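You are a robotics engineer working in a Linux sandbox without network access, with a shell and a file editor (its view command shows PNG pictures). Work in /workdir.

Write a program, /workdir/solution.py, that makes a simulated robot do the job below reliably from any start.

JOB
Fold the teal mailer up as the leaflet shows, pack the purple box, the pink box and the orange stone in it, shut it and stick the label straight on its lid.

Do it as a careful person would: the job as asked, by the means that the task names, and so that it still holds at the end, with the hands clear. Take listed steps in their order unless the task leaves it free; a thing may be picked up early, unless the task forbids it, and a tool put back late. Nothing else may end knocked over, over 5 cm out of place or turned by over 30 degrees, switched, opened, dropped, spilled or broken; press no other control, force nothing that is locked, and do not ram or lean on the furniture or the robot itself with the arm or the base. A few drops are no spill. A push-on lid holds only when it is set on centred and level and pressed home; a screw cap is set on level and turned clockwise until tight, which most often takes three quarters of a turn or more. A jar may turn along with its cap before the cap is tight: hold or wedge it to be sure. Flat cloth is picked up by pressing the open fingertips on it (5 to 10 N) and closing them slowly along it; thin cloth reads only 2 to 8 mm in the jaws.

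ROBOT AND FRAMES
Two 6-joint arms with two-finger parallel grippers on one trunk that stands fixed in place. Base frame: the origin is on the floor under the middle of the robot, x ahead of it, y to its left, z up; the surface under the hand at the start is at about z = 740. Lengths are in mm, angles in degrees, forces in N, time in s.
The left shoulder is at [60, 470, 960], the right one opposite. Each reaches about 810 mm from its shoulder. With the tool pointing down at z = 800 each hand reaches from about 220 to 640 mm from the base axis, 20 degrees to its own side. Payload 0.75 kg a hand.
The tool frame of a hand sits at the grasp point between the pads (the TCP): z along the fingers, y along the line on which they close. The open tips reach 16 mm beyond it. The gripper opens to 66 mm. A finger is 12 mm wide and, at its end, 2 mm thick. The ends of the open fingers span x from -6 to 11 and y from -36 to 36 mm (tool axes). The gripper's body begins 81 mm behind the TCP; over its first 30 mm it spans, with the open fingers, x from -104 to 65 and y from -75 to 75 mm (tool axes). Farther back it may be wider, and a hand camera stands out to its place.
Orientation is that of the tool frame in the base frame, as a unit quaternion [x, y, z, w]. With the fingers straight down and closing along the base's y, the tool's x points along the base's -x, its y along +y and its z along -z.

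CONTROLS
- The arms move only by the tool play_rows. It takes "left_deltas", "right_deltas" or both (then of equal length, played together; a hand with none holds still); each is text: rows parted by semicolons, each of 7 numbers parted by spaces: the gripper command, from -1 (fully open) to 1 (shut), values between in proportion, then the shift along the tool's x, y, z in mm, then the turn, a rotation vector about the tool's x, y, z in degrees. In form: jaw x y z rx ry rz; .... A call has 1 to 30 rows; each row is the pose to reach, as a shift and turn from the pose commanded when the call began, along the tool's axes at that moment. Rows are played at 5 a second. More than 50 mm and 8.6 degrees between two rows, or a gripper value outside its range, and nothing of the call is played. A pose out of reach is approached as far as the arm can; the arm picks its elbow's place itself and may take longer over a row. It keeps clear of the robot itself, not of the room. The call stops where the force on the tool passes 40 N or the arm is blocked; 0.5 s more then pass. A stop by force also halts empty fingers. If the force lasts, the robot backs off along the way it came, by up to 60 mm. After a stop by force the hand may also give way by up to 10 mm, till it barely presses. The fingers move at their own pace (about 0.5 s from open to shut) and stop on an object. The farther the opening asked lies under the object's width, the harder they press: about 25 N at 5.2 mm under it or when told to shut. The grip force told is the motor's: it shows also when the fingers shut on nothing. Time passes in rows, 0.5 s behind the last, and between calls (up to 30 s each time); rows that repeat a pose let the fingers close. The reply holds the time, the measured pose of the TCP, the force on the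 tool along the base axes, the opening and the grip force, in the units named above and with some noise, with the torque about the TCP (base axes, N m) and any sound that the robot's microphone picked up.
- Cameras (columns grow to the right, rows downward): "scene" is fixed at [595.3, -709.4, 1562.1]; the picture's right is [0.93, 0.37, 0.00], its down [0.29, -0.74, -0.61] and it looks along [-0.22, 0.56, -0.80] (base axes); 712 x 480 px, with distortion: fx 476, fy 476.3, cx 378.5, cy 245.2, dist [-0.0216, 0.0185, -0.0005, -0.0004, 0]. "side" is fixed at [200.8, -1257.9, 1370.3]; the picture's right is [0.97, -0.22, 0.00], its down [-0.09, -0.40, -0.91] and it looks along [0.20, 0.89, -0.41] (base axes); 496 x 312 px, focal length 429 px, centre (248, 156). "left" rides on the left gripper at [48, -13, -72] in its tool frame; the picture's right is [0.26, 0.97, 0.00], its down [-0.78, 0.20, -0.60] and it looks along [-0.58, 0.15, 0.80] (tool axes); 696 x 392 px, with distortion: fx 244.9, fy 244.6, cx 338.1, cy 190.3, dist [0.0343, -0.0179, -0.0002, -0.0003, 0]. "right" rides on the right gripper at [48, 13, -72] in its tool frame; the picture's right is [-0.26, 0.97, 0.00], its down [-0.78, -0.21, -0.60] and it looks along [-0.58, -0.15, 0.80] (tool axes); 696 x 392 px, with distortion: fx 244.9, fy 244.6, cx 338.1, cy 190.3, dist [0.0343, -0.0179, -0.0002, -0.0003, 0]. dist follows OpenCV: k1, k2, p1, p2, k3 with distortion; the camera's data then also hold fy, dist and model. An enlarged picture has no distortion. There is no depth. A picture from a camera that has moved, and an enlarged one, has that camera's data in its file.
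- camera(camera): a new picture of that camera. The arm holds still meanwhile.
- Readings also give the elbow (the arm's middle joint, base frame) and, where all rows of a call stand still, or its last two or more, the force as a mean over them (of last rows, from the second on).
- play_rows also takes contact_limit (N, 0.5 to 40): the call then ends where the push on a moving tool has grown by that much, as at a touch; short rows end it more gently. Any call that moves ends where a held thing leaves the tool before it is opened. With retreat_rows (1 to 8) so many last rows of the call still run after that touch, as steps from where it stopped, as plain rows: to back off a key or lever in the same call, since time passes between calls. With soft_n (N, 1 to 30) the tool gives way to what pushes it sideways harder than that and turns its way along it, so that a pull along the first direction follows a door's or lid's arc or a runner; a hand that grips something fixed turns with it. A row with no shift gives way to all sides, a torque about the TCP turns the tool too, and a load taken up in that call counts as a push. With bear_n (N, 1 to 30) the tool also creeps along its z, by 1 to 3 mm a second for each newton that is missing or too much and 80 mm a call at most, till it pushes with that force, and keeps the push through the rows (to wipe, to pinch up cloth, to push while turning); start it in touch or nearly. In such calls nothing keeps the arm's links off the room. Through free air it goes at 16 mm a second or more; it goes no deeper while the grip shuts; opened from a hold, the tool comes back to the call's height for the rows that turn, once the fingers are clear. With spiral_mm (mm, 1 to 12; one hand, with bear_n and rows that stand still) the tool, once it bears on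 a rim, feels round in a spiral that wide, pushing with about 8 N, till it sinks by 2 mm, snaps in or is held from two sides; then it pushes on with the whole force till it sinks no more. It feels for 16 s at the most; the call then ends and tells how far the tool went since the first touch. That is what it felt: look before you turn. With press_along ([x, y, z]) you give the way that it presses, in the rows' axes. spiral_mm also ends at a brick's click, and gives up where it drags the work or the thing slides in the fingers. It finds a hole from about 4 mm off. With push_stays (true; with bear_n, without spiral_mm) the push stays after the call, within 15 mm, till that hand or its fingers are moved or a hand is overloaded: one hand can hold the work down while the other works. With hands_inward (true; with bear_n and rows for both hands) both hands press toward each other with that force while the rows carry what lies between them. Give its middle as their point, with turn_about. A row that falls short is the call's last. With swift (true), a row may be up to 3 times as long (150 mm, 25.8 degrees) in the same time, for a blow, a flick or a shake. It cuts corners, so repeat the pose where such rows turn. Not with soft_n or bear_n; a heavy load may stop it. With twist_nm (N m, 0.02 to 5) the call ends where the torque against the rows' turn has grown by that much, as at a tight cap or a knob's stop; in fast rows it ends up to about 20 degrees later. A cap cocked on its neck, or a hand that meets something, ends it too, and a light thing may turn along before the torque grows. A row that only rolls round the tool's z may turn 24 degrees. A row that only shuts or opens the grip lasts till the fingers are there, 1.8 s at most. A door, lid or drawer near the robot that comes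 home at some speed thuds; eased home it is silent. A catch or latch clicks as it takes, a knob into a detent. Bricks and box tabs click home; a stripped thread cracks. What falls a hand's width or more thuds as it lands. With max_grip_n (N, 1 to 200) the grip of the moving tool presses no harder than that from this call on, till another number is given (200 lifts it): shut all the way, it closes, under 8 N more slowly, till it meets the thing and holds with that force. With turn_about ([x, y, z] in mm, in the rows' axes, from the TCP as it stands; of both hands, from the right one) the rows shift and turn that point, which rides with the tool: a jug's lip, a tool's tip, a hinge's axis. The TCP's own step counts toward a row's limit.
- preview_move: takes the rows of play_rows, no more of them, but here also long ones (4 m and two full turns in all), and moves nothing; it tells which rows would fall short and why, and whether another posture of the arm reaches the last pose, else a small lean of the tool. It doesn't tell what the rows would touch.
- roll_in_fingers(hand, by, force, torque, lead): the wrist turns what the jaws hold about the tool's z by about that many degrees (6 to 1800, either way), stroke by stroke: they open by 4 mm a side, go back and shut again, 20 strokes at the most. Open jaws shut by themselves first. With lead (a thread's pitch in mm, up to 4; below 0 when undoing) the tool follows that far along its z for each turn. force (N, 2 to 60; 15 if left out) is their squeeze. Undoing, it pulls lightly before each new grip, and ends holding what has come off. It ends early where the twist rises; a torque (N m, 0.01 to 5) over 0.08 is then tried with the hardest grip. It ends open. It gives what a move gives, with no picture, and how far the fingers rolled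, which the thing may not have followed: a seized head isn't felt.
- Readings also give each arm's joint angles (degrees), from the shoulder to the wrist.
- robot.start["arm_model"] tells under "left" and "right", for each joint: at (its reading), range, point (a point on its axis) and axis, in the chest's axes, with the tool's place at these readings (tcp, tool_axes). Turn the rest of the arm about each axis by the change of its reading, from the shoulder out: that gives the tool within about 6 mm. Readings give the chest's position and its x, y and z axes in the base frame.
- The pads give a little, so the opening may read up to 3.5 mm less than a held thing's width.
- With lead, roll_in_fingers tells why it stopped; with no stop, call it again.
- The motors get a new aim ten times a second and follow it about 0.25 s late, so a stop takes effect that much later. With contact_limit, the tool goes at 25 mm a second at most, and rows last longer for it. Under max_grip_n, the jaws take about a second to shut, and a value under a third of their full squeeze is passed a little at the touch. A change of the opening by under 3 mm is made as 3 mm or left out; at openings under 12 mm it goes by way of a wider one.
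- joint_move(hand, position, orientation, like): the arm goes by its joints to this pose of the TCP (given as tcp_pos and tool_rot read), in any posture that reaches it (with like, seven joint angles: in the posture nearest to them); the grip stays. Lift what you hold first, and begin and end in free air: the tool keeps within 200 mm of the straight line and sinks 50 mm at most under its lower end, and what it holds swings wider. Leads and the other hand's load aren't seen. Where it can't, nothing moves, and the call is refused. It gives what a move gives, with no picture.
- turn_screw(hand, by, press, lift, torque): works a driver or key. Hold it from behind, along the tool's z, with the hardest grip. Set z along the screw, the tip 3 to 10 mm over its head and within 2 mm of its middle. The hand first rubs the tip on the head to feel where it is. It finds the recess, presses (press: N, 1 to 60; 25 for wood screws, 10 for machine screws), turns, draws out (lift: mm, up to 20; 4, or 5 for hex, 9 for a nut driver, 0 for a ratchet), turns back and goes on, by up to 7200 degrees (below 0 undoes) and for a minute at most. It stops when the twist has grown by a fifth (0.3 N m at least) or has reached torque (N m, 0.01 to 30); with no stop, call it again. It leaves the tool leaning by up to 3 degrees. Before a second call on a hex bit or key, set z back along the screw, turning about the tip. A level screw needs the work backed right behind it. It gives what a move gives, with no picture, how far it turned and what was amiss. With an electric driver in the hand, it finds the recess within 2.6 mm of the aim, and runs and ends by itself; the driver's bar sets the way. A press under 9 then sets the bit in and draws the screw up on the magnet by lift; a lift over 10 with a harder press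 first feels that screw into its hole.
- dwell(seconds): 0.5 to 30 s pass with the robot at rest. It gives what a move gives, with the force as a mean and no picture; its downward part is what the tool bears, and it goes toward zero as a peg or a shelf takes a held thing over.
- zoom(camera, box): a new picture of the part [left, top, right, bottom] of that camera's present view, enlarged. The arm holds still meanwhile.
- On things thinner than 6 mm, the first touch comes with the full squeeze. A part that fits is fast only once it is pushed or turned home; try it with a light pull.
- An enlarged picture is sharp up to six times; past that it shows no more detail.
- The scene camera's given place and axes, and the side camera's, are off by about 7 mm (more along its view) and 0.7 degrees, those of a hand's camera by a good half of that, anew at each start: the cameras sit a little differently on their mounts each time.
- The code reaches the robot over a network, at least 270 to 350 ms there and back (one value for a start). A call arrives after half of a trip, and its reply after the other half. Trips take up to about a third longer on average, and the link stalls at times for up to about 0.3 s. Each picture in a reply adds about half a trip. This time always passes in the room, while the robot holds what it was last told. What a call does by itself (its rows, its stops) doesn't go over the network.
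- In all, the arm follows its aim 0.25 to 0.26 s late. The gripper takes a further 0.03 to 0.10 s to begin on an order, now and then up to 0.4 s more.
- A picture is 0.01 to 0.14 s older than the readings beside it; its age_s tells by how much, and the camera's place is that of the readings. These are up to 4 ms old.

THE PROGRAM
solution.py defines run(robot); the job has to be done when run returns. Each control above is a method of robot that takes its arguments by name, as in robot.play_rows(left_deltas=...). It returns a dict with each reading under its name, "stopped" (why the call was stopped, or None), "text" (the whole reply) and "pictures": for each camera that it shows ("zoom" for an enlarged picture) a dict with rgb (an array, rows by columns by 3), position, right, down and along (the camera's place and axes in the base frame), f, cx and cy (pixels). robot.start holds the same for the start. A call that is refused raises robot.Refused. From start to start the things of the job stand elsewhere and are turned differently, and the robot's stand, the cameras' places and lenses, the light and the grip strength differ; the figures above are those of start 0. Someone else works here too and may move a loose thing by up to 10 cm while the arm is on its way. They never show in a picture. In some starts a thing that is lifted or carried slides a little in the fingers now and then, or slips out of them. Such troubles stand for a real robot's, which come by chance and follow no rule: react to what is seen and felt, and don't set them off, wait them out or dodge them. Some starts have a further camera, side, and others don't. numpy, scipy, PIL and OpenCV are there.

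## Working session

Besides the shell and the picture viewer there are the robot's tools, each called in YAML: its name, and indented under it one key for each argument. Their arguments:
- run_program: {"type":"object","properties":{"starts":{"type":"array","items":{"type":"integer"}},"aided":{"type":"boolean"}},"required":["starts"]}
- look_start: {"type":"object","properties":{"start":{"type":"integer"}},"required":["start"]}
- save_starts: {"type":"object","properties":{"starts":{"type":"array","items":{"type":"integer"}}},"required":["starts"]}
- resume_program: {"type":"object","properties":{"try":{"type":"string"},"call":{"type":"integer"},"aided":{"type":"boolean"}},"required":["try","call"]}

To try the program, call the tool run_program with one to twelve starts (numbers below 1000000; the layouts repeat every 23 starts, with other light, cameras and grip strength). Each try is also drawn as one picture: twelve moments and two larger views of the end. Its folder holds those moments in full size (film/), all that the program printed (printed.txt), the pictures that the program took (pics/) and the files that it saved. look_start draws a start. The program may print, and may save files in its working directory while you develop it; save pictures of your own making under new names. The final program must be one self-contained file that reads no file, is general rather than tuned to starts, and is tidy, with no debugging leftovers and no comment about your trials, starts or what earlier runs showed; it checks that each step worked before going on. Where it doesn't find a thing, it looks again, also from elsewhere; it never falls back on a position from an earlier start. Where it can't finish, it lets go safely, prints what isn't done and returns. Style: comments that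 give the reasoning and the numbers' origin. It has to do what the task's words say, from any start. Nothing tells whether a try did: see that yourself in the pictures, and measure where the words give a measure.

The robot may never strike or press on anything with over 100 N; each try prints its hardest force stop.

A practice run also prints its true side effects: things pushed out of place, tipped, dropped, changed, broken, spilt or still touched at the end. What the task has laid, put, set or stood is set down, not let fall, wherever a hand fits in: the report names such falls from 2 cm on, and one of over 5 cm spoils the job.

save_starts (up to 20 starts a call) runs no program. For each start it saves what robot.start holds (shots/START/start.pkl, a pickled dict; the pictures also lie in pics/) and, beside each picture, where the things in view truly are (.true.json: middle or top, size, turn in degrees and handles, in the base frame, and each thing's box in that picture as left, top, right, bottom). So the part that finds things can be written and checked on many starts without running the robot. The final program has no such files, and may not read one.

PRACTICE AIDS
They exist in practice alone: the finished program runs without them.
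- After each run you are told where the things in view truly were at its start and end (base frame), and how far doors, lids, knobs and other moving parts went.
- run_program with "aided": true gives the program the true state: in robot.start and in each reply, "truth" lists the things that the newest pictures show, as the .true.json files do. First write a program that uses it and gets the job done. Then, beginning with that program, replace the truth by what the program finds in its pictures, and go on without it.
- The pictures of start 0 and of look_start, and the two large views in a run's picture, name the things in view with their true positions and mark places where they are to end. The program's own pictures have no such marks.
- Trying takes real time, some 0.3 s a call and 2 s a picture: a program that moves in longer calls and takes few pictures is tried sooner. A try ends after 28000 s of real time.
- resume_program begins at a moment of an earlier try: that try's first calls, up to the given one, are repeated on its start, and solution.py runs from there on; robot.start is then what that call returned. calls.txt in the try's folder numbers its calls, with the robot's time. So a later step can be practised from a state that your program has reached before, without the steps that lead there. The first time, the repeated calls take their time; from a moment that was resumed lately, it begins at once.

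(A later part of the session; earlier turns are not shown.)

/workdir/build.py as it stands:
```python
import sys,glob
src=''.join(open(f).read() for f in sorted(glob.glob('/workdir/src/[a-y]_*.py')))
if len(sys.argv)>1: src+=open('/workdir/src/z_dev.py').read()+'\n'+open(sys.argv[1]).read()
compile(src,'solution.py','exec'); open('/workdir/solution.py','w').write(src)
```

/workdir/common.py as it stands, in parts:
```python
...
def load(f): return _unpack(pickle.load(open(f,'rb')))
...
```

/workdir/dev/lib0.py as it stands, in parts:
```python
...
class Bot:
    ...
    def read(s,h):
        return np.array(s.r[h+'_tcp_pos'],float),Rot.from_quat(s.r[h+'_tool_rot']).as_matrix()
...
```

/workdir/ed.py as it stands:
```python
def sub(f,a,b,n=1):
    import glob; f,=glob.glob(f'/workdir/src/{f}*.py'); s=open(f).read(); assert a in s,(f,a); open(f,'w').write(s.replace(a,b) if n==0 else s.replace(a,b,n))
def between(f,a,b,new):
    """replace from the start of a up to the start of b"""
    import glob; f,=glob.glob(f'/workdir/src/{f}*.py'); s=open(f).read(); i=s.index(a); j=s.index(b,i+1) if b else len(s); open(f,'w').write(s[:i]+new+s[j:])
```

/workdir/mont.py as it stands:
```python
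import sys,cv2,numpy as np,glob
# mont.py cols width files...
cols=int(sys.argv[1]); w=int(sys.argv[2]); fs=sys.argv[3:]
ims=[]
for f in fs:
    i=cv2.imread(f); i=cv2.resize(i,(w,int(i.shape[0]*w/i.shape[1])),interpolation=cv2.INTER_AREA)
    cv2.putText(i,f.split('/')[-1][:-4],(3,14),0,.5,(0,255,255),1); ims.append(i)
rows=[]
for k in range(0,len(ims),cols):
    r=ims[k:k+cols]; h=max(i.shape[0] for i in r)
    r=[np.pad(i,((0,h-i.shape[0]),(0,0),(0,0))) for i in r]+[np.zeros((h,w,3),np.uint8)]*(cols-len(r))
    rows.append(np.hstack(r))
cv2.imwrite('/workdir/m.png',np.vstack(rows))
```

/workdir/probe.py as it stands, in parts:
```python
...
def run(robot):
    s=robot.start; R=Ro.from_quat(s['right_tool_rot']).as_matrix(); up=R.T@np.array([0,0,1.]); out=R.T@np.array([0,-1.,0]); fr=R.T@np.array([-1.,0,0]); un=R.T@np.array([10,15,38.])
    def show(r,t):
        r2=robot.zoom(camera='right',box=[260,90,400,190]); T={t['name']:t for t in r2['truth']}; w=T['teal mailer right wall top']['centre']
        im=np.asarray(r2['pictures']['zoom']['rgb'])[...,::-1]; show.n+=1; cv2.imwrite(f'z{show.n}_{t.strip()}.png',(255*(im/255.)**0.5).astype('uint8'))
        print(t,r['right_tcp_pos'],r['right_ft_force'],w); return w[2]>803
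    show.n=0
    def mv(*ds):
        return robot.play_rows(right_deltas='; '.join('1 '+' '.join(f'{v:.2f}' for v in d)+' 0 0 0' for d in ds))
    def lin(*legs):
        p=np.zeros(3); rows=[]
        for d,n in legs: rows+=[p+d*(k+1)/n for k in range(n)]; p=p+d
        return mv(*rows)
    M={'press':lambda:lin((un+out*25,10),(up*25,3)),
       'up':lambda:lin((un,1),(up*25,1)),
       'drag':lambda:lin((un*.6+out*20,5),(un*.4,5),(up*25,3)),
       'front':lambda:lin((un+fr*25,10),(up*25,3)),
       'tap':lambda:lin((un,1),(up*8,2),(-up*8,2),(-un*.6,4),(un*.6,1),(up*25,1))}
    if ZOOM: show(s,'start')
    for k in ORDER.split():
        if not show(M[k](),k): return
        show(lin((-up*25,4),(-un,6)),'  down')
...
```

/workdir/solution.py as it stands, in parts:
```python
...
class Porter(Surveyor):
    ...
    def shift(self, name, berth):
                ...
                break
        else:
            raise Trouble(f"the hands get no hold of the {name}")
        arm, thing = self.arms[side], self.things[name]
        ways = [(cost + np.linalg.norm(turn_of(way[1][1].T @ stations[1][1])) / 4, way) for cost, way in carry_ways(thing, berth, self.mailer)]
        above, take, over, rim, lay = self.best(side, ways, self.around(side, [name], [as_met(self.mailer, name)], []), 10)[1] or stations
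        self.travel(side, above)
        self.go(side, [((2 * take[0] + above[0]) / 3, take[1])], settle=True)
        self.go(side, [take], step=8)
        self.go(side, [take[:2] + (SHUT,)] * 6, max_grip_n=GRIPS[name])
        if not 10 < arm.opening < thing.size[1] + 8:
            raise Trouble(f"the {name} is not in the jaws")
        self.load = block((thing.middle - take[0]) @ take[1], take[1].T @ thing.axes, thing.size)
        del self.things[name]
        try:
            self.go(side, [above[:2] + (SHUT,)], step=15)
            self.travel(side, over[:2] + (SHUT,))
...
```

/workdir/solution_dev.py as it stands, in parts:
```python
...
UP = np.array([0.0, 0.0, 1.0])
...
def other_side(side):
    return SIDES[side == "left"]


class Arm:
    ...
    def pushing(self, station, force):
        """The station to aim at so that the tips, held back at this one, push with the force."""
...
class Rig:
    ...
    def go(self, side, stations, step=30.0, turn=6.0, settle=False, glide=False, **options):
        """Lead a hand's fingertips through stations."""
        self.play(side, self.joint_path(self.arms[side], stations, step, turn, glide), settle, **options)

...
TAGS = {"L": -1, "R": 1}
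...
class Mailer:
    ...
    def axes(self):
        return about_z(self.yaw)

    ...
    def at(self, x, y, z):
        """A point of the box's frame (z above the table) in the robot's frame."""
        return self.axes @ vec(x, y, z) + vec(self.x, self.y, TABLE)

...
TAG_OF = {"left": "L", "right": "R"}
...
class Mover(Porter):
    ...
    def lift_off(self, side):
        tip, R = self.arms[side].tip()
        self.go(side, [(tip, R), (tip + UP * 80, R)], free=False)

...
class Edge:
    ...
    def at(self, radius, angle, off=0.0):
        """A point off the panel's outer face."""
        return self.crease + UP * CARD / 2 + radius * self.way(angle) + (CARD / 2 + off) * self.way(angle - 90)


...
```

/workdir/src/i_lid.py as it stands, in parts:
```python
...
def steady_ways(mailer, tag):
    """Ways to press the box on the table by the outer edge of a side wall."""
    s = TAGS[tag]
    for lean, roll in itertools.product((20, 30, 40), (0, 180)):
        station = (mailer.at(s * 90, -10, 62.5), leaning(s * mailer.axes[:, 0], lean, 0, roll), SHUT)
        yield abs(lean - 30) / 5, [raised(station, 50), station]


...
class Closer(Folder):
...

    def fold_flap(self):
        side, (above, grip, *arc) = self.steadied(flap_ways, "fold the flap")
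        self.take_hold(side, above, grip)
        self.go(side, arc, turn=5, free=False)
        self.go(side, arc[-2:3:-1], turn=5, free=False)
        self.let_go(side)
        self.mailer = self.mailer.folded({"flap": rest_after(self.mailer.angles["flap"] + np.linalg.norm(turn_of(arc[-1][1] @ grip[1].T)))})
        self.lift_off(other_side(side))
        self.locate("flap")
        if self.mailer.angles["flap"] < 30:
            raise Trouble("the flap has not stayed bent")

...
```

```bash
cd /workdir && cp cand_176.py solution.py; python3 mont.py 2 560 runs/184_start162/z*.png
```

```text
(no output)
```

View /workdir/m.png

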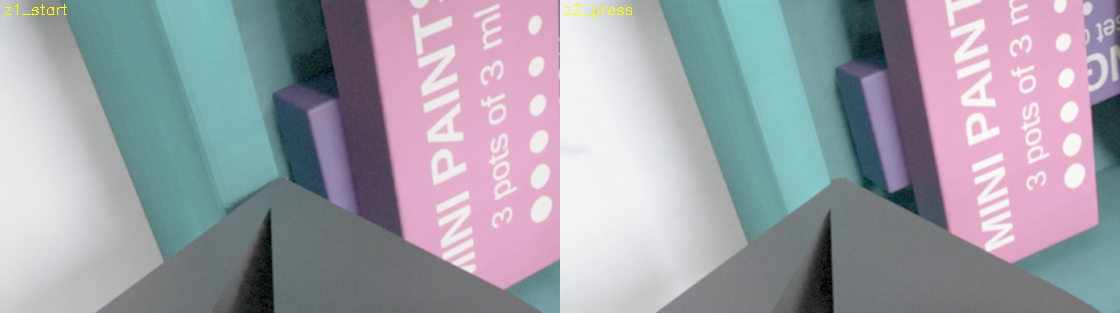

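```bash
cd /workdir && sed -i "s/^    if ZOOM: show(s,'start')/    M['wig']=lambda:lin((un*.25+out*16,4),(un*.25-out*26,6),(un*.5+out*10,4),(up*25,1)); M['wig2']=lambda:lin((out*12,3),(-out*12,3),(un,1),(up*25,1)); M['small']=lambda:lin((un+out*14,8),(up*25,1))/" probe.py && sed "s/^ORDER=.*/ORDER='wig up'/" probe.py > solution.py
```

```text
(no output)
```

resume_program:
  try: "176_start162"
  call: 457
  aided: true

```text
start 162: the program ran to its end; ended at 1294 s after 2 calls; force stops 0; side effects: none; picture: runs/185_start162/film.png
truly, at the start (base frame, mm): teal mailer middle [351.0, 30.0, 741.0], turned -58.0 degrees; purple box middle [395.0, 363.0, 748.0], turned -48.0 degrees; teal mailer inside top [354.0, 32.0, 743.0], turned -58.0 degrees; pink box middle [281.0, -380.0, 748.0], turned -35.0 degrees; orange stone middle [314.0, -218.0, 749.0], turned 92.0 degrees; label middle [472.0, -249.0, 815.0], turned -108.0 degrees; label feeder middle [507.0, -260.0, 777.0], turned -108.0 degrees; teal mailer back wall middle [421.0, 73.0, 741.0], turned to -0.0 degrees (shut 90.0, open 0.0); teal mailer left outer wall middle [287.0, 135.0, 741.0], turned to -0.0 degrees (shut 90.0, open 0.0); teal mailer left back ear middle [360.0, 168.0, 741.0], turned to 0.0 degrees (shut 90.0, open 0.0); teal mailer front wall middle [282.0, -12.0, 741.0], turned to -0.0 degrees (shut 90.0, open 0.0); teal mailer left wall top middle [270.0, 162.0, 741.0], turned to 0.0 degrees (shut 90.0, open 0.0); teal mailer left front ear middle [224.0, 84.0, 741.0], turned to -0.0 degrees (shut 90.0, open 0.0); teal mailer lid middle [488.0, 115.0, 741.0], turned to -0.0 degrees (shut 90.0, open 0.0); teal mailer left inner wall middle [253.0,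 189.0, 741.0], turned to 0.0 degrees (shut 90.0, open 0.0); teal mailer right outer wall middle [415.0, -74.0, 741.0], turned to -0.0 degrees (shut 90.0, open 0.0)
truly, at the end (base frame, mm): teal mailer middle [386.0, 28.0, 741.0], turned -93.0 degrees; purple box middle [396.0, 24.0, 751.0], turned -92.0 degrees; teal mailer inside top [390.0, 27.0, 743.0], turned -93.0 degrees; pink box middle [392.0, -8.0, 767.0], turned 176.0 degrees; orange stone middle [395.0, 59.0, 768.0], turned 86.0 degrees; label middle [472.0, -249.0, 815.0], turned -108.0 degrees; teal mailer right wall top middle [382.0, -63.0, 799.0], turned to 93.3 degrees (shut 90.0, open 0.0); teal mailer right lid wing middle [416.0, -57.0, 851.0], turned to 88.5 degrees (shut 90.0, open 0.0); teal mailer right outer wall middle [381.0, -66.0, 771.0], turned to 89.5 degrees (shut 90.0, open 0.0); teal mailer right inner wall middle [382.0, -59.0, 771.0], turned to 86.0 degrees (shut 90.0, open 0.0); teal mailer right front ear middle [352.0, -61.0, 769.0], turned to 89.4 degrees (shut 90.0, open 0.0); teal mailer tuck flap middle [424.0, 26.0, 920.0], turned to 45.4 degrees (shut 90.0, open 0.0); teal mailer right back ear middle [411.0, -64.0, 769.0], turned to 89.4 degrees (shut 90.0, open 0.0); teal mailer lid middle [441.0, 25.0, 850.0], turned to -0.8 degrees (shut 90.0, open 0.0); teal mailer left lid wing middle [424.0, 109.0, 851.0], turned to 87.6 degrees (shut 90.0, open 0.0); teal mailer front wall middle [333.0, 30.0, 770.0], turned to 89.4 degrees (shut 90.0, open 0.0)
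truly, parts that move: teal mailer back wall turns from 90 (shut) to 0 (open) degrees: -0 at the start, -0 to -0 on the way, -0 at the end; teal mailer left outer wall turns from 90 (shut) to 0 (open) degrees: -0 at the start, -0 to -0 on the way, -0 at the end; teal mailer left back ear turns from 90 (shut) to 0 (open) degrees: 0 at the start, 0 to 0 on the way, 0 at the end; teal mailer front wall turns from 90 (shut) to 0 (open) degrees: -0 at the start, -0 to 89.4 on the way, 89.4 at the end; teal mailer left wall top turns from 90 (shut) to 0 (open) degrees: 0 at the start, 0 to 0 on the way, 0 at the end; teal mailer left front ear turns from 90 (shut) to 0 (open) degrees: -0 at the start, -0 to -0 on the way, -0 at the end; teal mailer lid turns from 90 (shut) to 0 (open) degrees: -0 at the start, -0.8 to -0 on the way, -0.8 at the end; teal mailer left inner wall turns from 90 (shut) to 0 (open) degrees: 0 at the start, 0 to 0 on the way, 0 at the end
wig [374.3, -67.2, 838.0] [-0.9, -0.5, -1.6] [382.0, -63.0, 799.0]
```

```bash
cd /workdir && sed "s/^ORDER=.*/ORDER='wig2 up'/" probe.py > solution.py
```

```text
(no output)
```

resume_program:
  try: "176_start162"
  call: 457
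  aided: true

```text
start 162: the program ran to its end; ended at 1292 s after 2 calls; force stops 0; side effects: parcel right dust is still touched; picture: runs/186_start162/film.png
truly, at the start (base frame, mm): teal mailer middle [351.0, 30.0, 741.0], turned -58.0 degrees; purple box middle [395.0, 363.0, 748.0], turned -48.0 degrees; teal mailer inside top [354.0, 32.0, 743.0], turned -58.0 degrees; pink box middle [281.0, -380.0, 748.0], turned -35.0 degrees; orange stone middle [314.0, -218.0, 749.0], turned 92.0 degrees; label middle [472.0, -249.0, 815.0], turned -108.0 degrees; label feeder middle [507.0, -260.0, 777.0], turned -108.0 degrees; teal mailer back wall middle [421.0, 73.0, 741.0], turned to -0.0 degrees (shut 90.0, open 0.0); teal mailer left outer wall middle [287.0, 135.0, 741.0], turned to -0.0 degrees (shut 90.0, open 0.0); teal mailer left back ear middle [360.0, 168.0, 741.0], turned to 0.0 degrees (shut 90.0, open 0.0); teal mailer front wall middle [282.0, -12.0, 741.0], turned to -0.0 degrees (shut 90.0, open 0.0); teal mailer left wall top middle [270.0, 162.0, 741.0], turned to 0.0 degrees (shut 90.0, open 0.0); teal mailer left front ear middle [224.0, 84.0, 741.0], turned to -0.0 degrees (shut 90.0, open 0.0); teal mailer lid middle [488.0, 115.0, 741.0], turned to -0.0 degrees (shut 90.0, open 0.0); teal mailer left inner wall middle [253.0, 189.0, 741.0], turned to 0.0 degrees (shut 90.0, open 0.0); teal mailer right outer wall middle [415.0, -74.0, 741.0], turned to -0.0 degrees (shut 90.0, open 0.0)
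truly, at the end (base frame, mm): teal mailer middle [383.0, 24.0, 742.0], turned -92.0 degrees; purple box middle [392.0, 22.0, 751.0], turned -91.0 degrees; teal mailer inside top [387.0, 24.0, 743.0], turned -92.0 degrees; pink box middle [389.0, -11.0, 767.0], turned 178.0 degrees; orange stone middle [391.0, 56.0, 768.0], turned 87.0 degrees; label middle [472.0, -249.0, 815.0], turned -108.0 degrees; teal mailer right wall top middle [380.0, -66.0, 799.0], turned to 95.0 degrees (shut 90.0, open 0.0); teal mailer right lid wing middle [414.0, -58.0, 851.0], turned to 90.8 degrees (shut 90.0, open 0.0); teal mailer right outer wall middle [380.0, -69.0, 771.0], turned to 89.6 degrees (shut 90.0, open 0.0); teal mailer right inner wall middle [380.0, -62.0, 770.0], turned to 85.1 degrees (shut 90.0, open 0.0); teal mailer right front ear middle [350.0, -65.0, 769.0], turned to 89.4 degrees (shut 90.0, open 0.0); teal mailer tuck flap middle [421.0, 23.0, 920.0], turned to 45.4 degrees (shut 90.0, open 0.0); teal mailer right back ear middle [410.0, -66.0, 769.0], turned to 89.4 degrees (shut 90.0, open 0.0); teal mailer lid middle [437.0, 23.0, 850.0], turned to -0.7 degrees (shut 90.0, open 0.0); teal mailer left lid wing middle [419.0, 106.0, 851.0], turned to 87.6 degrees (shut 90.0, open 0.0); teal mailer front wall middle [330.0, 26.0, 770.0], turned to 89.4 degrees (shut 90.0, open 0.0)
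truly, parts that move: teal mailer back wall turns from 90 (shut) to 0 (open) degrees: -0 at the start, -0 to -0 on the way, -0 at the end; teal mailer left outer wall turns from 90 (shut) to 0 (open) degrees: -0 at the start, -0 to -0 on the way, -0 at the end; teal mailer left back ear turns from 90 (shut) to 0 (open) degrees: 0 at the start, 0 to 0 on the way, 0 at the end; teal mailer front wall turns from 90 (shut) to 0 (open) degrees: -0 at the start, -0 to 89.4 on the way, 89.4 at the end; teal mailer left wall top turns from 90 (shut) to 0 (open) degrees: 0 at the start, 0 to 0 on the way, 0 at the end; teal mailer left front ear turns from 90 (shut) to 0 (open) degrees: -0 at the start, -0 to -0 on the way, -0 at the end; teal mailer lid turns from 90 (shut) to 0 (open) degrees: -0 at the start, -0.8 to -0 on the way, -0.7 at the end; teal mailer left inner wall turns from 90 (shut) to 0 (open) degrees: 0 at the start, 0 to 0 on the way, 0 at the end
wig2 [376.1, -67.5, 836.3] [-0.7, -0.6, -1.7] [380.0, -66.0, 799.0]
```

```bash
cd /workdir && cp cand_176.py solution.py; grep -n -A34 "    def locate" src/e_survey.py
```

```text
120:    def locate(self, *creases, sides=SIDES):
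121-        """Find the mailer again with these hands' cameras. Any angle is allowed for the named creases."""
122-        for distance, slant in ((340, 45), (380, 25), (460, 0)):
123-            views = [self.peer(side, self.mailer.at(0, 30, 30), distance, slant) for side in sides]
124-            for mailer in (self.mailer, None):
125-                mailer, fit = match_mailer(mailer or search_mailer(self.mailer, views), views, creases)
126-                if fit["share"] > 0.6 and fit["good"] > 50:
127-                    self.mailer = mailer
128-                    return
129-        raise Trouble("the mailer is not to be seen in the shape that it should have")
```

```bash
cd /workdir && PYTHONPATH=. python3 - <<'E'
from ed import *
sub('i_','''    def fold_flap(self):''','''    def ease_off(self, side):
        """Take the hand off the wall. A tip pressed into a crease there would stick and lift the box, so it rubs to and fro as it eases."""
        arm, out = self.arms[side], TAGS[TAG_OF[side]] * self.mailer.axes[:, 0]
        tip, R = arm.tip()
        self.go(side, [arm.pushing((tip + out * shift, R), -force * UP) for shift, force in ((16, 11), (-10, 7.5), (0, 0))], step=5, free=False)
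        self.go(side, [(tip + UP * 80, R)], free=False)

    def fold_flap(self):''')
s=open('src/i_lid.py').read()
assert s.count('self.lift_off(other_side(side))')==2
s=s.replace('self.lift_off(other_side(side))','self.ease_off(other_side(side))').replace('mailer.at(s * 90, -10, 62.5)','mailer.at(s * 90.5, -10, 62.5)').replace('by the outer edge of a side wall','by the top of a side wall')
open('src/i_lid.py','w').write(s)
E
grep -n "^TAGS" src/*.py; P=runs/176_start163/pics && python3 mont.py 2 640 $P/461_right.png $P/463_right.png $P/479_right.png $P/481_right.png; python3 - <<'E'
import json
for n in ('463_right','481_right'):
    d=json.load(open(f'/workdir/runs/176_start163/pics/{n}.json')); print(n,d['position'],d['along'])
E
cat dry.py | head -40
```

```text
src/b_see.py:65:TAGS = {"L": -1, "R": 1}
463_right [262.4, -291.2, 900.0] [0.4244, -0.4155, -0.8045]
481_right [247.4, -331.1, 915.2] [0.1213, -0.2636, -0.9569]
"""planning-only run of the whole job on an ideal robot: python3 dry.py layouts..."""
import runpy,pickle,sys,os,numpy as np,shutil,subprocess
D=f'/tmp/dry{os.getpid()}'; os.makedirs(D); os.chdir(D)
src=''.join(open(f).read() for f in sorted(__import__('glob').glob('/workdir/src/[a-z]_*.py')))
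DRY=True; exec(compile(src,'sol','exec'))
T=pickle.load(open('/workdir/truths.pkl','rb')); ROOMS=pickle.load(open('/workdir/rooms2.pkl','rb'))
LOG=sys.stdout
START=pickle.load(open('/workdir/shots/22/start.pkl','rb'))
class Fake: Refused=RuntimeError; start=START
def call(self,name,**k):
    self.n=getattr(self,'n',0)+1; self.clicks=2; self.reply=dict(START,stopped=None,text=''); return self.reply
Rig.call=call
_send=Rig.send
def send(self,a,rows,options):
    _send(self,a,rows,options); a.q=a.q_aim.copy(); a.way=np.zeros(6); a.tcp,a.tcp_axes=a.chain(a.q)[:2]
    names=[f.name for f in traceback.extract_stack()]
    a.opening=max(33*(1-a.jaw),20 if 'shift' in names else 9 if 'roll' in names else 2.4)
Rig.send=send
Surveyor.look=lambda self,c: None
Surveyor.locate=lambda self,*c,sides=SIDES: [self.peer(s,self.mailer.at(0,30,30),340,45) for s in sides]
Porter.recognise=lambda *a: 0; Porter.slid=lambda *a: np.zeros(3); Closer.examine=lambda *a: None
fit_mailer=lambda m,v,*a: (m,[(None,None)],dict(good=999,share=1))
find_label=lambda *a: (JOB.things['label'],1)
Labeller.see_label=lambda s,side: (s.mailer.at(*STUCK),np.zeros(3),0.0)
def survey(J):
    t=T[L]; m=t['teal mailer']; J.mailer=Mailer(*m['centre'][:2],m['yaw']); mid,near,far=ROOMS[L]; J.table=(vec(*near),vec(800,far))
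    J.things={n:Thing(t[n]['centre'],t[n]['yaw']+90*('stone' in n),s) for n,s in GOODS.items()}
    l=J.things['label']=Thing((*t['label']['centre'][:2],FEED-3),t['label']['yaw'],(*LABEL,8)); J.things['feeder']=feeder_of(l)
    foot=vec(mid[0]-88,mid[1],TABLE); lf=Thing((*mid,872),-90,(426,200,265))
    lf.solid=Solid([[foot+lf.axes@vec(*c,z) for c in oblong(213,y,188)] for y,z in ((-12,0),(122,268))]); J.things['leaflet']=lf
    J.overlook(480)
Surveyor.survey=survey
for L in map(int,sys.argv[1:]):
    print('LAYOUT',L); dev(Fake(),most=1,until=int(os.environ.get('UNTIL',99)))
shutil.rmtree(D)
```

View /workdir/m.png

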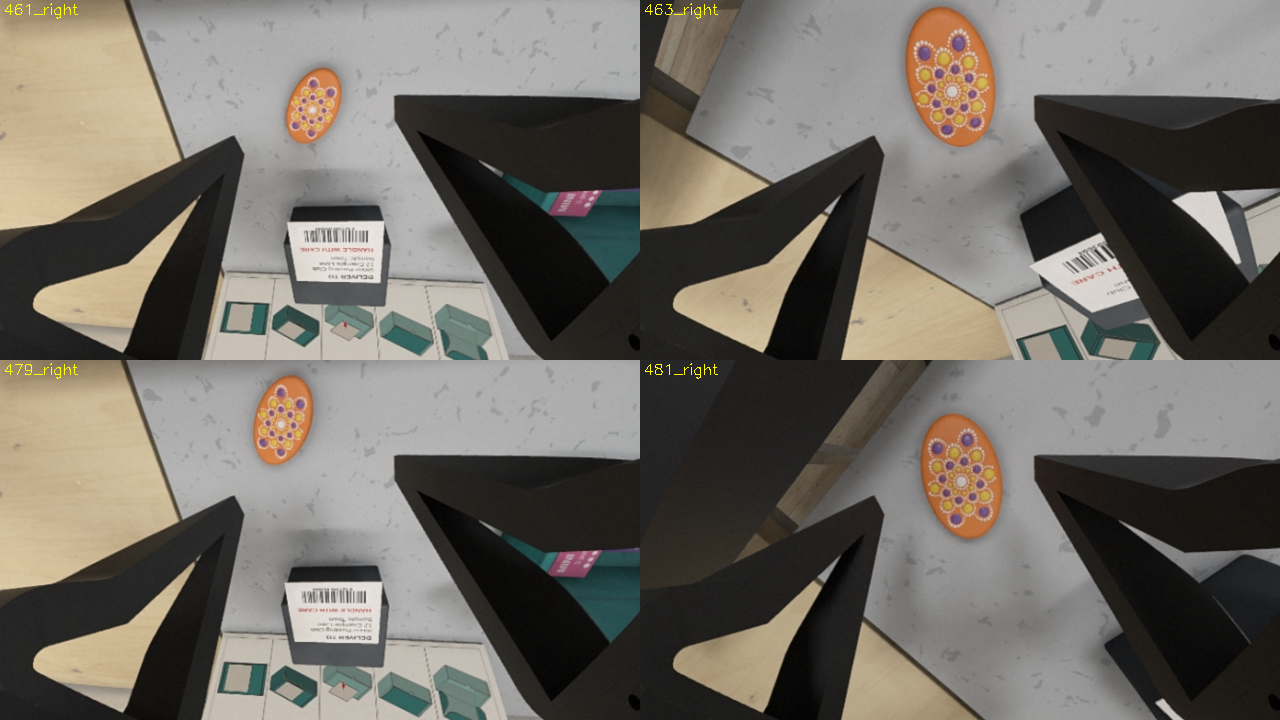

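```bash
cd /workdir && PYTHONPATH=. python3 - <<'E'
from ed import *
sub('f_',"self.go(side, [take], step=8)","self.go(side, [take], step=5)        # slowly, lest a finger strike the thing if it has just been moved")
E
(timeout 100 python3 dry.py 1 | tail -7 | cut -c1-150) ; python3 build.py && cp solution.py cand_187.py && python3 -c "import solution" && diff cand_176.py cand_187.py; awk '{ if (length($0)>m) m=length($0) } END {print m}' solution.py
```

```text
    304 plan fold the wing R 35r
STEP 17 @317 folding the lid's left wing t=0 cpu=69
    317 plan fold the wing L 28l
STEP 18 @330 folding the flap t=0 cpu=70
    330 plan fold the flap 13l
While folding the flap: the right hand has slipped off the wall.
  TROUBLE 335 the right hand has slipped off the wall ['fold_flap', 'steadied']
1508c1508
<         self.go(side, [take], step=8)
---
>         self.go(side, [take], step=5)        # slowly, lest a finger strike the thing if it has just been moved
2376c2376
<     """Ways to press the box on the table by the outer edge of a side wall."""
---
>     """Ways to press the box on the table by the top of a side wall."""
2379c2379
<         station = (mailer.at(s * 90, -10, 62.5), leaning(s * mailer.axes[:, 0], lean, 0, roll), SHUT)
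---
>         station = (mailer.at(s * 90.5, -10, 62.5), leaning(s * mailer.axes[:, 0], lean, 0, roll), SHUT)
2491a2492,2498
>     def ease_off(self, side):
>         """Take the hand off the wall. A tip pressed into a crease there would stick and lift the box, so it rubs to and fro as it eases."""
>         arm, out = self.arms[side], TAGS[TAG_OF[side]] * self.mailer.axes[:, 0]
>         tip, R = arm.tip()
>         self.go(side, [arm.pushing((tip + out * shift, R), -force * UP) for shift, force in ((16, 11), (-10, 7.5), (0, 0))], step=5, free=False)
>         self.go(side, [(tip + UP * 80, R)], free=False)
> 
2499c2506
<         self.lift_off(other_side(side))
---
>         self.ease_off(other_side(side))
2512c2519
<         self.lift_off(other_side(side))
---
>         self.ease_off(other_side(side))
157
```

run_program:
  starts: [143,144,145,146,147,148,149,150,151,152,153,154]

```text
start 143: the program ran to its end; ended at 1764 s after 622 calls; force stops 0; side effects: none; picture: runs/187_start143/film.png
truly, at the start (base frame, mm): teal mailer middle [394.0, -1.0, 741.0], turned 12.0 degrees; purple box middle [337.0, 313.0, 748.0], turned 18.0 degrees; teal mailer inside top [393.0, 3.0, 743.0], turned 12.0 degrees; pink box middle [319.0, -443.0, 748.0], turned 2.0 degrees; orange stone middle [356.0, -308.0, 749.0], turned -178.0 degrees; label middle [438.0, -372.0, 815.0], turned -74.0 degrees; teal mailer left back ear middle [266.0, 53.0, 741.0], turned to 0.0 degrees (shut 90.0, open 0.0); label feeder middle [473.0, -362.0, 777.0], turned -74.0 degrees; teal mailer left outer wall middle [274.0, -27.0, 741.0], turned to -0.0 degrees (shut 90.0, open 0.0); teal mailer left wall top middle [242.0, -34.0, 741.0], turned to -0.0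 degrees (shut 90.0, open 0.0); teal mailer back wall middle [376.0, 79.0, 741.0], turned to -0.0 degrees (shut 90.0, open 0.0); teal mailer left inner wall middle [211.0, -41.0, 741.0], turned to 0.0 degrees (shut 90.0, open 0.0); teal mailer left lid wing middle [258.0, 135.0, 741.0], turned to 0.0 degrees (shut 90.0, open 0.0); teal mailer left front ear middle [301.0, -103.0, 741.0], turned to -0.0 degrees (shut 90.0, open 0.0); teal mailer lid middle [359.0, 157.0, 741.0], turned to -0.0 degrees (shut 90.0, open 0.0); teal mailer front wall middle [411.0, -80.0, 741.0], turned to -0.0 degrees (shut 90.0, open 0.0)
truly, at the end (base frame, mm): teal mailer middle [392.0, 7.0, 741.0], turned -87.0 degrees; purple box middle [400.0, 7.0, 751.0], turned -86.0 degrees; teal mailer inside top [396.0, 7.0, 743.0], turned -87.0 degrees; pink box middle [404.0, -29.0, 767.0], turned -178.0 degrees; orange stone middle [393.0, 34.0, 768.0], turned -93.0 degrees; label middle [391.0, -15.0, 799.0], turned -86.0 degrees; label feeder middle [474.0, -362.0, 777.0], turned -73.0 degrees; teal mailer left wall top middle [387.0, 97.0, 799.0], turned to 91.2 degrees (shut 90.0, open 0.0); teal mailer right wall top middle [397.0, -83.0, 800.0], turned to 90.3 degrees (shut 90.0, open 0.0); teal mailer left front ear middle [357.0, 95.0, 769.0], turned to 89.4 degrees (shut 90.0, open 0.0); teal mailer left outer wall middle [387.0, 100.0, 771.0], turned to 89.5 degrees (shut 90.0, open 0.0); teal mailer left inner wall middle [387.0, 93.0, 771.0], turned to 88.1 degrees (shut 90.0, open 0.0); teal mailer left lid wing middle [389.0, 89.0, 776.0], turned to 88.9 degrees (shut 90.0, open 0.0); teal mailer right front ear middle [367.0, -85.0, 769.0], turned to 89.4 degrees (shut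 90.0, open 0.0); teal mailer left back ear middle [416.0, 99.0, 769.0], turned to 89.5 degrees (shut 90.0, open 0.0); teal mailer right outer wall middle [397.0, -86.0, 771.0], turned to 89.5 degrees (shut 90.0, open 0.0)
truly, parts that move: teal mailer left back ear turns from 90 (shut) to 0 (open) degrees: 0 at the start, 0 to 172 on the way, 89.5 at the end; teal mailer left outer wall turns from 90 (shut) to 0 (open) degrees: -0 at the start, -0.1 to 90.4 on the way, 89.5 at the end; teal mailer left wall top turns from 90 (shut) to 0 (open) degrees: -0 at the start, -0.9 to 98.6 on the way, 91.2 at the end; teal mailer back wall turns from 90 (shut) to 0 (open) degrees: -0 at the start, -0.1 to 92.6 on the way, 91.1 at the end; teal mailer left inner wall turns from 90 (shut) to 0 (open) degrees: 0 at the start, -0.8 to 110.4 on the way, 88.1 at the end; teal mailer left lid wing turns from 90 (shut) to 0 (open) degrees: 0 at the start, 0 to 167.3 on the way, 88.9 at the end; teal mailer left front ear turns from 90 (shut) to 0 (open) degrees: -0 at the start, -3.9 to 172 on the way, 89.4 at the end; teal mailer lid turns from 90 (shut) to 0 (open) degrees: -0 at the start, -2.5 to 91.5 on the way, 91.5 at the end
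While packing the pink box: the right arm stopped short: stopped in row 4 (right hand): the held thing left the tool; the commanded pose is now the measured one.
The mailer is folded, packed, shut and labelled.

start 144: the program ran to its end; ended at 1750 s after 631 calls; force stops 0; side effects: none; picture: runs/187_start144/film.png
truly, at the start (base frame, mm): teal mailer middle [424.0, 191.0, 741.0], turned -52.0 degrees; purple box middle [380.0, 442.0, 748.0], turned -11.0 degrees; teal mailer inside top [427.0, 193.0, 743.0], turned -52.0 degrees; pink box middle [350.0, -108.0, 748.0], turned -104.0 degrees; orange stone middle [436.0, -104.0, 749.0], turned -16.0 degrees; label middle [427.0, -298.0, 815.0], turned -99.0 degrees; teal mailer front wall middle [360.0, 141.0, 741.0], turned to -0.0 degrees (shut 90.0, open 0.0); teal mailer left front ear middle [291.0, 230.0, 741.0], turned to -0.0 degrees (shut 90.0, open 0.0); teal mailer left outer wall middle [348.0, 287.0, 741.0], turned to -0.0 degrees (shut 90.0, open 0.0); teal mailer left wall top middle [328.0, 312.0, 741.0], turned to 0.0 degrees (shut 90.0, open 0.0); teal mailer left inner wall middle [308.0, 337.0, 741.0], turned to 0.0 degrees (shut 90.0, open 0.0); teal mailer right front ear middle [431.0, 53.0, 741.0], turned to -0.0 degrees (shut 90.0, open 0.0); teal mailer left back ear middle [417.0, 329.0, 741.0], turned to 0.0 degrees (shut 90.0, open 0.0); teal mailer back wall middle [488.0, 242.0, 741.0], turned to -0.0 degrees (shut 90.0, open 0.0); teal mailer right outer wall middle [500.0, 95.0, 741.0], turned to -0.0 degrees (shut 90.0, open 0.0); teal mailer right wall top middle [520.0, 69.0, 741.0], turned to 0.0 degrees (shut 90.0, open 0.0)
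truly, at the end (base frame, mm): teal mailer middle [379.0, -4.0, 741.0], turned -90.0 degrees; purple box middle [388.0, -10.0, 751.0], turned -89.0 degrees; teal mailer inside top [383.0, -4.0, 743.0], turned -90.0 degrees; pink box middle [385.0, -40.0, 767.0], turned 180.0 degrees; orange stone middle [386.0, 25.0, 768.0], turned -89.0 degrees; label middle [376.0, -25.0, 799.0], turned -89.0 degrees; label feeder middle [463.0, -304.0, 777.0], turned -99.0 degrees; teal mailer right wall top middle [380.0, -94.0, 799.0], turned to 92.0 degrees (shut 90.0, open 0.0); teal mailer left wall top middle [379.0, 86.0, 799.0], turned to 92.8 degrees (shut 90.0, open 0.0); teal mailer right front ear middle [350.0, -94.0, 769.0], turned to 89.4 degrees (shut 90.0, open 0.0); teal mailer right outer wall middle [380.0, -97.0, 771.0], turned to 89.5 degrees (shut 90.0, open 0.0); teal mailer left front ear middle [349.0, 86.0, 769.0], turned to 89.4 degrees (shut 90.0, open 0.0); teal mailer left outer wall middle [379.0, 90.0, 771.0], turned to 89.5 degrees (shut 90.0, open 0.0); teal mailer right inner wall middle [379.0, -90.0, 771.0], turned to 87.3 degrees (shut 90.0, open 0.0); teal mailer right lid wing middle [381.0, -86.0, 776.0], turned to 88.9 degrees (shut 90.0, open 0.0); teal mailer left inner wall middle [379.0, 83.0, 771.0], turned to 86.5 degrees (shut 90.0, open 0.0)
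truly, parts that move: teal mailer front wall turns from 90 (shut) to 0 (open) degrees: -0 at the start, -0 to 137.1 on the way, 89.3 at the end; teal mailer left front ear turns from 90 (shut) to 0 (open) degrees: -0 at the start, -3.6 to 166.2 on the way, 89.4 at the end; teal mailer left outer wall turns from 90 (shut) to 0 (open) degrees: -0 at the start, -0 to 90.4 on the way, 89.5 at the end; teal mailer left wall top turns from 90 (shut) to 0 (open) degrees: 0 at the start, 0 to 99.2 on the way, 92.8 at the end; teal mailer left inner wall turns from 90 (shut) to 0 (open) degrees: 0 at the start, 0 to 108.5 on the way, 86.5 at the end; teal mailer right front ear turns from 90 (shut) to 0 (open) degrees: -0 at the start, -3.6 to 168.4 on the way, 89.4 at the end; teal mailer left back ear turns from 90 (shut) to 0 (open) degrees: 0 at the start, 0 to 169.9 on the way, 89.5 at the end; teal mailer back wall turns from 90 (shut) to 0 (open) degrees: -0 at the start, -0.2 to 92.7 on the way, 91.1 at the end
While folding the front: the front has not stayed up.
The mailer is folded, packed, shut and labelled.

start 145: the program ran to its end; ended at 1654 s after 562 calls; force stops 0; side effects: none; picture: runs/187_start145/film.png
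truly, at the start (base frame, mm): teal mailer middle [303.0, 18.0, 741.0], turned -108.0 degrees; purple box middle [400.0, 328.0, 748.0], turned -10.0 degrees; teal mailer inside top [307.0, 17.0, 743.0], turned -108.0 degrees; pink box middle [294.0, -352.0, 748.0], turned -120.0 degrees; orange stone middle [288.0, -235.0, 749.0], turned 48.0 degrees; label middle [408.0, -267.0, 815.0], turned -109.0 degrees; teal mailer back wall middle [381.0, -7.0, 741.0], turned to -0.0 degrees (shut 90.0, open 0.0); teal mailer left back ear middle [414.0, 101.0, 741.0], turned to 0.0 degrees (shut 90.0, open 0.0); teal mailer left outer wall middle [341.0, 134.0, 741.0], turned to -0.0 degrees (shut 90.0, open 0.0); teal mailer left wall top middle [351.0, 165.0, 741.0], turned to 0.0 degrees (shut 90.0, open 0.0); teal mailer front wall middle [226.0, 43.0, 741.0], turned to -0.0 degrees (shut 90.0, open 0.0); teal mailer left front ear middle [262.0, 150.0, 741.0], turned to -0.0 degrees (shut 90.0, open 0.0); teal mailer lid middle [457.0, -32.0, 741.0], turned to -0.0 degrees (shut 90.0, open 0.0); teal mailer left lid wing middle [489.0, 66.0, 741.0], turned to 0.0 degrees (shut 90.0, open 0.0); teal mailer left inner wall middle [361.0, 195.0, 741.0], turned to 0.0 degrees (shut 90.0, open 0.0); teal mailer right back ear middle [345.0, -114.0, 741.0], turned to 0.0 degrees (shut 90.0, open 0.0)
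truly, at the end (base frame, mm): teal mailer middle [375.0, 4.0, 741.0], turned -91.0 degrees; purple box middle [383.0, -2.0, 751.0], turned -91.0 degrees; teal mailer inside top [379.0, 4.0, 743.0], turned -91.0 degrees; pink box middle [382.0, -33.0, 767.0], turned -1.0 degrees; orange stone middle [383.0, 33.0, 768.0], turned -91.0 degrees; label middle [374.0, -12.0, 799.0], turned -90.0 degrees; label feeder middle [443.0, -279.0, 777.0], turned -109.0 degrees; teal mailer left wall top middle [376.0, 94.0, 799.0], turned to 91.5 degrees (shut 90.0, open 0.0); teal mailer right wall top middle [375.0, -86.0, 800.0], turned to 88.3 degrees (shut 90.0, open 0.0); teal mailer left front ear middle [346.0, 95.0, 769.0], turned to 89.4 degrees (shut 90.0, open 0.0); teal mailer left outer wall middle [376.0, 98.0, 771.0], turned to 89.5 degrees (shut 90.0, open 0.0); teal mailer left inner wall middle [376.0, 91.0, 771.0], turned to 87.7 degrees (shut 90.0, open 0.0); teal mailer left lid wing middle [377.0, 86.0, 776.0], turned to 89.2 degrees (shut 90.0, open 0.0); teal mailer right outer wall middle [375.0, -89.0, 771.0], turned to 89.5 degrees (shut 90.0, open 0.0); teal mailer left back ear middle [405.0, 94.0, 769.0], turned to 89.5 degrees (shut 90.0, open 0.0); teal mailer right inner wall middle [375.0, -82.0, 771.0], turned to 90.9 degrees (shut 90.0, open 0.0)
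truly, parts that move: teal mailer back wall turns from 90 (shut) to 0 (open) degrees: -0 at the start, -10.4 to 92.6 on the way, 91.1 at the end; teal mailer left back ear turns from 90 (shut) to 0 (open) degrees: 0 at the start, 0 to 168.2 on the way, 89.5 at the end; teal mailer left outer wall turns from 90 (shut) to 0 (open) degrees: -0 at the start, -0 to 90.4 on the way, 89.5 at the end; teal mailer left wall top turns from 90 (shut) to 0 (open) degrees: 0 at the start, -0.6 to 98.6 on the way, 91.5 at the end; teal mailer front wall turns from 90 (shut) to 0 (open) degrees: -0 at the start, -0 to 136.5 on the way, 89.3 at the end; teal mailer left front ear turns from 90 (shut) to 0 (open) degrees: -0 at the start, -2.7 to 171 on the way, 89.4 at the end; teal mailer lid turns from 90 (shut) to 0 (open) degrees: -0 at the start, -1.9 to 91.5 on the way, 91.5 at the end; teal mailer left lid wing turns from 90 (shut) to 0 (open) degrees: 0 at the start, 0 to 170.4 on the way, 89.2 at the end
The mailer is folded, packed, shut and labelled.

start 146: the program ran to its end; ended at 1653 s after 588 calls; force stops 0; side effects: none; picture: runs/187_start146/film.png
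truly, at the start (base frame, mm): teal mailer middle [323.0, 133.0, 741.0], turned -91.0 degrees; purple box middle [458.0, 416.0, 748.0], turned 160.0 degrees; teal mailer inside top [327.0, 133.0, 743.0], turned -91.0 degrees; pink box middle [297.0, -286.0, 748.0], turned -3.0 degrees; orange stone middle [535.0, -92.0, 749.0], turned 90.0 degrees; label middle [421.0, -211.0, 815.0], turned -90.0 degrees; teal mailer left outer wall middle [325.0, 256.0, 741.0], turned to -0.0 degrees (shut 90.0, open 0.0); teal mailer left back ear middle [405.0, 245.0, 741.0], turned to 0.0 degrees (shut 90.0, open 0.0); teal mailer left wall top middle [325.0, 288.0, 741.0], turned to 0.0 degrees (shut 90.0, open 0.0); teal mailer left inner wall middle [326.0, 320.0, 741.0], turned to 0.0 degrees (shut 90.0, open 0.0); teal mailer left front ear middle [245.0, 247.0, 741.0], turned to -0.0 degrees (shut 90.0, open 0.0); teal mailer back wall middle [405.0, 132.0, 741.0], turned to -0.0 degrees (shut 90.0, open 0.0); teal mailer left lid wing middle [487.0, 234.0, 741.0], turned to 0.0 degrees (shut 90.0, open 0.0); teal mailer front wall middle [242.0, 135.0, 741.0], turned to -0.0 degrees (shut 90.0, open 0.0); teal mailer lid middle [485.0, 131.0, 741.0], turned to -0.0 degrees (shut 90.0, open 0.0); teal mailer right inner wall middle [320.0, -53.0, 741.0], turned to 0.0 degrees (shut 90.0, open 0.0)
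truly, at the end (base frame, mm): teal mailer middle [360.0, 35.0, 741.0], turned -88.0 degrees; purple box middle [369.0, 27.0, 751.0], turned 92.0 degrees; teal mailer inside top [364.0, 35.0, 743.0], turned -88.0 degrees; pink box middle [369.0, -1.0, 767.0], turned -180.0 degrees; orange stone middle [368.0, 62.0, 768.0], turned -89.0 degrees; label middle [359.0, 18.0, 799.0], turned -88.0 degrees; label feeder middle [458.0, -211.0, 777.0], turned -90.0 degrees; teal mailer left wall top middle [357.0, 125.0, 799.0], turned to 93.9 degrees (shut 90.0, open 0.0); teal mailer left outer wall middle [357.0, 128.0, 771.0], turned to 89.5 degrees (shut 90.0, open 0.0); teal mailer left inner wall middle [357.0, 121.0, 771.0], turned to 85.4 degrees (shut 90.0, open 0.0); teal mailer left lid wing middle [358.0, 116.0, 776.0], turned to 90.9 degrees (shut 90.0, open 0.0); teal mailer left back ear middle [386.0, 126.0, 769.0], turned to 89.5 degrees (shut 90.0, open 0.0); teal mailer right wall top middle [362.0, -55.0, 800.0], turned to 90.5 degrees (shut 90.0, open 0.0); teal mailer right outer wall middle [362.0, -59.0, 771.0], turned to 89.5 degrees (shut 90.0, open 0.0); teal mailer right inner wall middle [362.0, -52.0, 771.0], turned to 88.8 degrees (shut 90.0, open 0.0); teal mailer right lid wing middle [363.0, -48.0, 776.0], turned to 88.9 degrees (shut 90.0, open 0.0)
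truly, parts that move: teal mailer left outer wall turns from 90 (shut) to 0 (open) degrees: -0 at the start, -0 to 90.4 on the way, 89.5 at the end; teal mailer left back ear turns from 90 (shut) to 0 (open) degrees: 0 at the start, 0 to 169.5 on the way, 89.5 at the end; teal mailer left wall top turns from 90 (shut) to 0 (open) degrees: 0 at the start, 0 to 99.1 on the way, 93.9 at the end; teal mailer left inner wall turns from 90 (shut) to 0 (open) degrees: 0 at the start, 0 to 103.9 on the way, 85.4 at the end; teal mailer left front ear turns from 90 (shut) to 0 (open) degrees: -0 at the start, -1.6 to 172 on the way, 89.5 at the end; teal mailer back wall turns from 90 (shut) to 0 (open) degrees: -0 at the start, -0.2 to 92.6 on the way, 91.1 at the end; teal mailer left lid wing turns from 90 (shut) to 0 (open) degrees: 0 at the start, 0 to 172 on the way, 90.9 at the end; teal mailer front wall turns from 90 (shut) to 0 (open) degrees: -0 at the start, -0 to 135.8 on the way, 89.3 at the end
The mailer is folded, packed, shut and labelled.

start 147: the program ran to its end; ended at 1572 s after 551 calls; force stops 0; side effects: none; picture: runs/187_start147/film.png
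truly, at the start (base frame, mm): teal mailer middle [437.0, 146.0, 741.0], turned 69.0 degrees; purple box middle [372.0, 387.0, 748.0], turned 77.0 degrees; teal mailer inside top [434.0, 148.0, 743.0], turned 69.0 degrees; pink box middle [305.0, -273.0, 748.0], turned -58.0 degrees; orange stone middle [419.0, -168.0, 749.0], turned -131.0 degrees; label middle [422.0, -352.0, 815.0], turned -85.0 degrees; teal mailer back wall middle [361.0, 175.0, 741.0], turned to -0.0 degrees (shut 90.0, open 0.0); teal mailer left back ear middle [322.0, 69.0, 741.0], turned to 0.0 degrees (shut 90.0, open 0.0); teal mailer lid middle [286.0, 203.0, 741.0], turned to -0.0 degrees (shut 90.0, open 0.0); teal mailer left inner wall middle [371.0, -28.0, 741.0], turned to 0.0 degrees (shut 90.0, open 0.0); teal mailer left lid wing middle [249.0, 107.0, 741.0], turned to 0.0 degrees (shut 90.0, open 0.0); teal mailer left wall top middle [382.0, 1.0, 741.0], turned to 0.0 degrees (shut 90.0, open 0.0); teal mailer left outer wall middle [394.0, 32.0, 741.0], turned to -0.0 degrees (shut 90.0, open 0.0); teal mailer tuck flap middle [215.0, 230.0, 741.0], turned to -0.0 degrees (shut 90.0, open 0.0); teal mailer right back ear middle [402.0, 280.0, 741.0], turned to 0.0 degrees (shut 90.0, open 0.0); teal mailer right lid wing middle [322.0, 300.0, 741.0], turned to 0.0 degrees (shut 90.0, open 0.0)
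truly, at the end (base frame, mm): teal mailer middle [382.0, -3.0, 741.0], turned -90.0 degrees; purple box middle [386.0, -5.0, 751.0], turned 89.0 degrees; teal mailer inside top [386.0, -3.0, 743.0], turned -90.0 degrees; pink box middle [386.0, -42.0, 767.0], turned 0.0 degrees; orange stone middle [386.0, 25.0, 768.0], turned -91.0 degrees; label middle [379.0, -26.0, 799.0], turned -90.0 degrees; label feeder middle [459.0, -349.0, 777.0], turned -85.0 degrees; teal mailer left wall top middle [383.0, 87.0, 799.0], turned to 92.9 degrees (shut 90.0, open 0.0); teal mailer right wall top middle [382.0, -94.0, 800.0], turned to 88.9 degrees (shut 90.0, open 0.0); teal mailer left front ear middle [353.0, 87.0, 769.0], turned to 89.4 degrees (shut 90.0, open 0.0); teal mailer left outer wall middle [383.0, 90.0, 771.0], turned to 89.5 degrees (shut 90.0, open 0.0); teal mailer right front ear middle [352.0, -93.0, 769.0], turned to 89.4 degrees (shut 90.0, open 0.0); teal mailer right outer wall middle [381.0, -97.0, 771.0], turned to 89.5 degrees (shut 90.0, open 0.0); teal mailer left inner wall middle [383.0, 83.0, 771.0], turned to 86.4 degrees (shut 90.0, open 0.0); teal mailer left lid wing middle [384.0, 79.0, 776.0], turned to 89.8 degrees (shut 90.0, open 0.0); teal mailer right inner wall middle [382.0, -90.0, 771.0], turned to 90.4 degrees (shut 90.0, open 0.0)
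truly, parts that move: teal mailer back wall turns from 90 (shut) to 0 (open) degrees: -0 at the start, -0.1 to 92.6 on the way, 91.1 at the end; teal mailer left back ear turns from 90 (shut) to 0 (open) degrees: 0 at the start, -1.7 to 161.2 on the way, 89.5 at the end; teal mailer lid turns from 90 (shut) to 0 (open) degrees: -0 at the start, -1.8 to 91.5 on the way, 91.5 at the end; teal mailer left inner wall turns from 90 (shut) to 0 (open) degrees: 0 at the start, 0 to 109.4 on the way, 86.4 at the end; teal mailer left lid wing turns from 90 (shut) to 0 (open) degrees: 0 at the start, 0 to 172 on the way, 89.8 at the end; teal mailer left wall top turns from 90 (shut) to 0 (open) degrees: 0 at the start, 0 to 99 on the way, 92.9 at the end; teal mailer left outer wall turns from 90 (shut) to 0 (open) degrees: -0 at the start, -0 to 90.4 on the way, 89.5 at the end; teal mailer tuck flap turns from 90 (shut) to 0 (open) degrees: -0 at the start, -0 to 115.8 on the way, 88 at the end
The mailer is folded, packed, shut and labelled.

start 148: the program ran to its end; ended at 1662 s after 582 calls; force stops 0; side effects: none; picture: runs/187_start148/film.png
truly, at the start (base frame, mm): teal mailer middle [344.0, -70.0, 741.0], turned -93.0 degrees; purple box middle [391.0, 240.0, 748.0], turned 153.0 degrees; teal mailer inside top [348.0, -70.0, 743.0], turned -93.0 degrees; pink box middle [262.0, -416.0, 748.0], turned 25.0 degrees; orange stone middle [324.0, -319.0, 749.0], turned -69.0 degrees; label middle [447.0, -293.0, 815.0], turned -100.0 degrees; teal mailer left outer wall middle [351.0, 52.0, 741.0], turned to -0.0 degrees (shut 90.0, open 0.0); teal mailer left wall top middle [353.0, 85.0, 741.0], turned to 0.0 degrees (shut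 90.0, open 0.0); teal mailer left back ear middle [430.0, 38.0, 741.0], turned to 0.0 degrees (shut 90.0, open 0.0); teal mailer left front ear middle [270.0, 47.0, 741.0], turned to -0.0 degrees (shut 90.0, open 0.0); teal mailer left inner wall middle [355.0, 116.0, 741.0], turned to 0.0 degrees (shut 90.0, open 0.0); teal mailer back wall middle [425.0, -75.0, 741.0], turned to -0.0 degrees (shut 90.0, open 0.0); teal mailer front wall middle [263.0, -65.0, 741.0], turned to -0.0 degrees (shut 90.0, open 0.0); teal mailer left lid wing middle [511.0, 24.0, 741.0], turned to 0.0 degrees (shut 90.0, open 0.0); teal mailer lid middle [505.0, -79.0, 741.0], turned to -0.0 degrees (shut 90.0, open 0.0); teal mailer right outer wall middle [337.0, -192.0, 741.0], turned to -0.0 degrees (shut 90.0, open 0.0)
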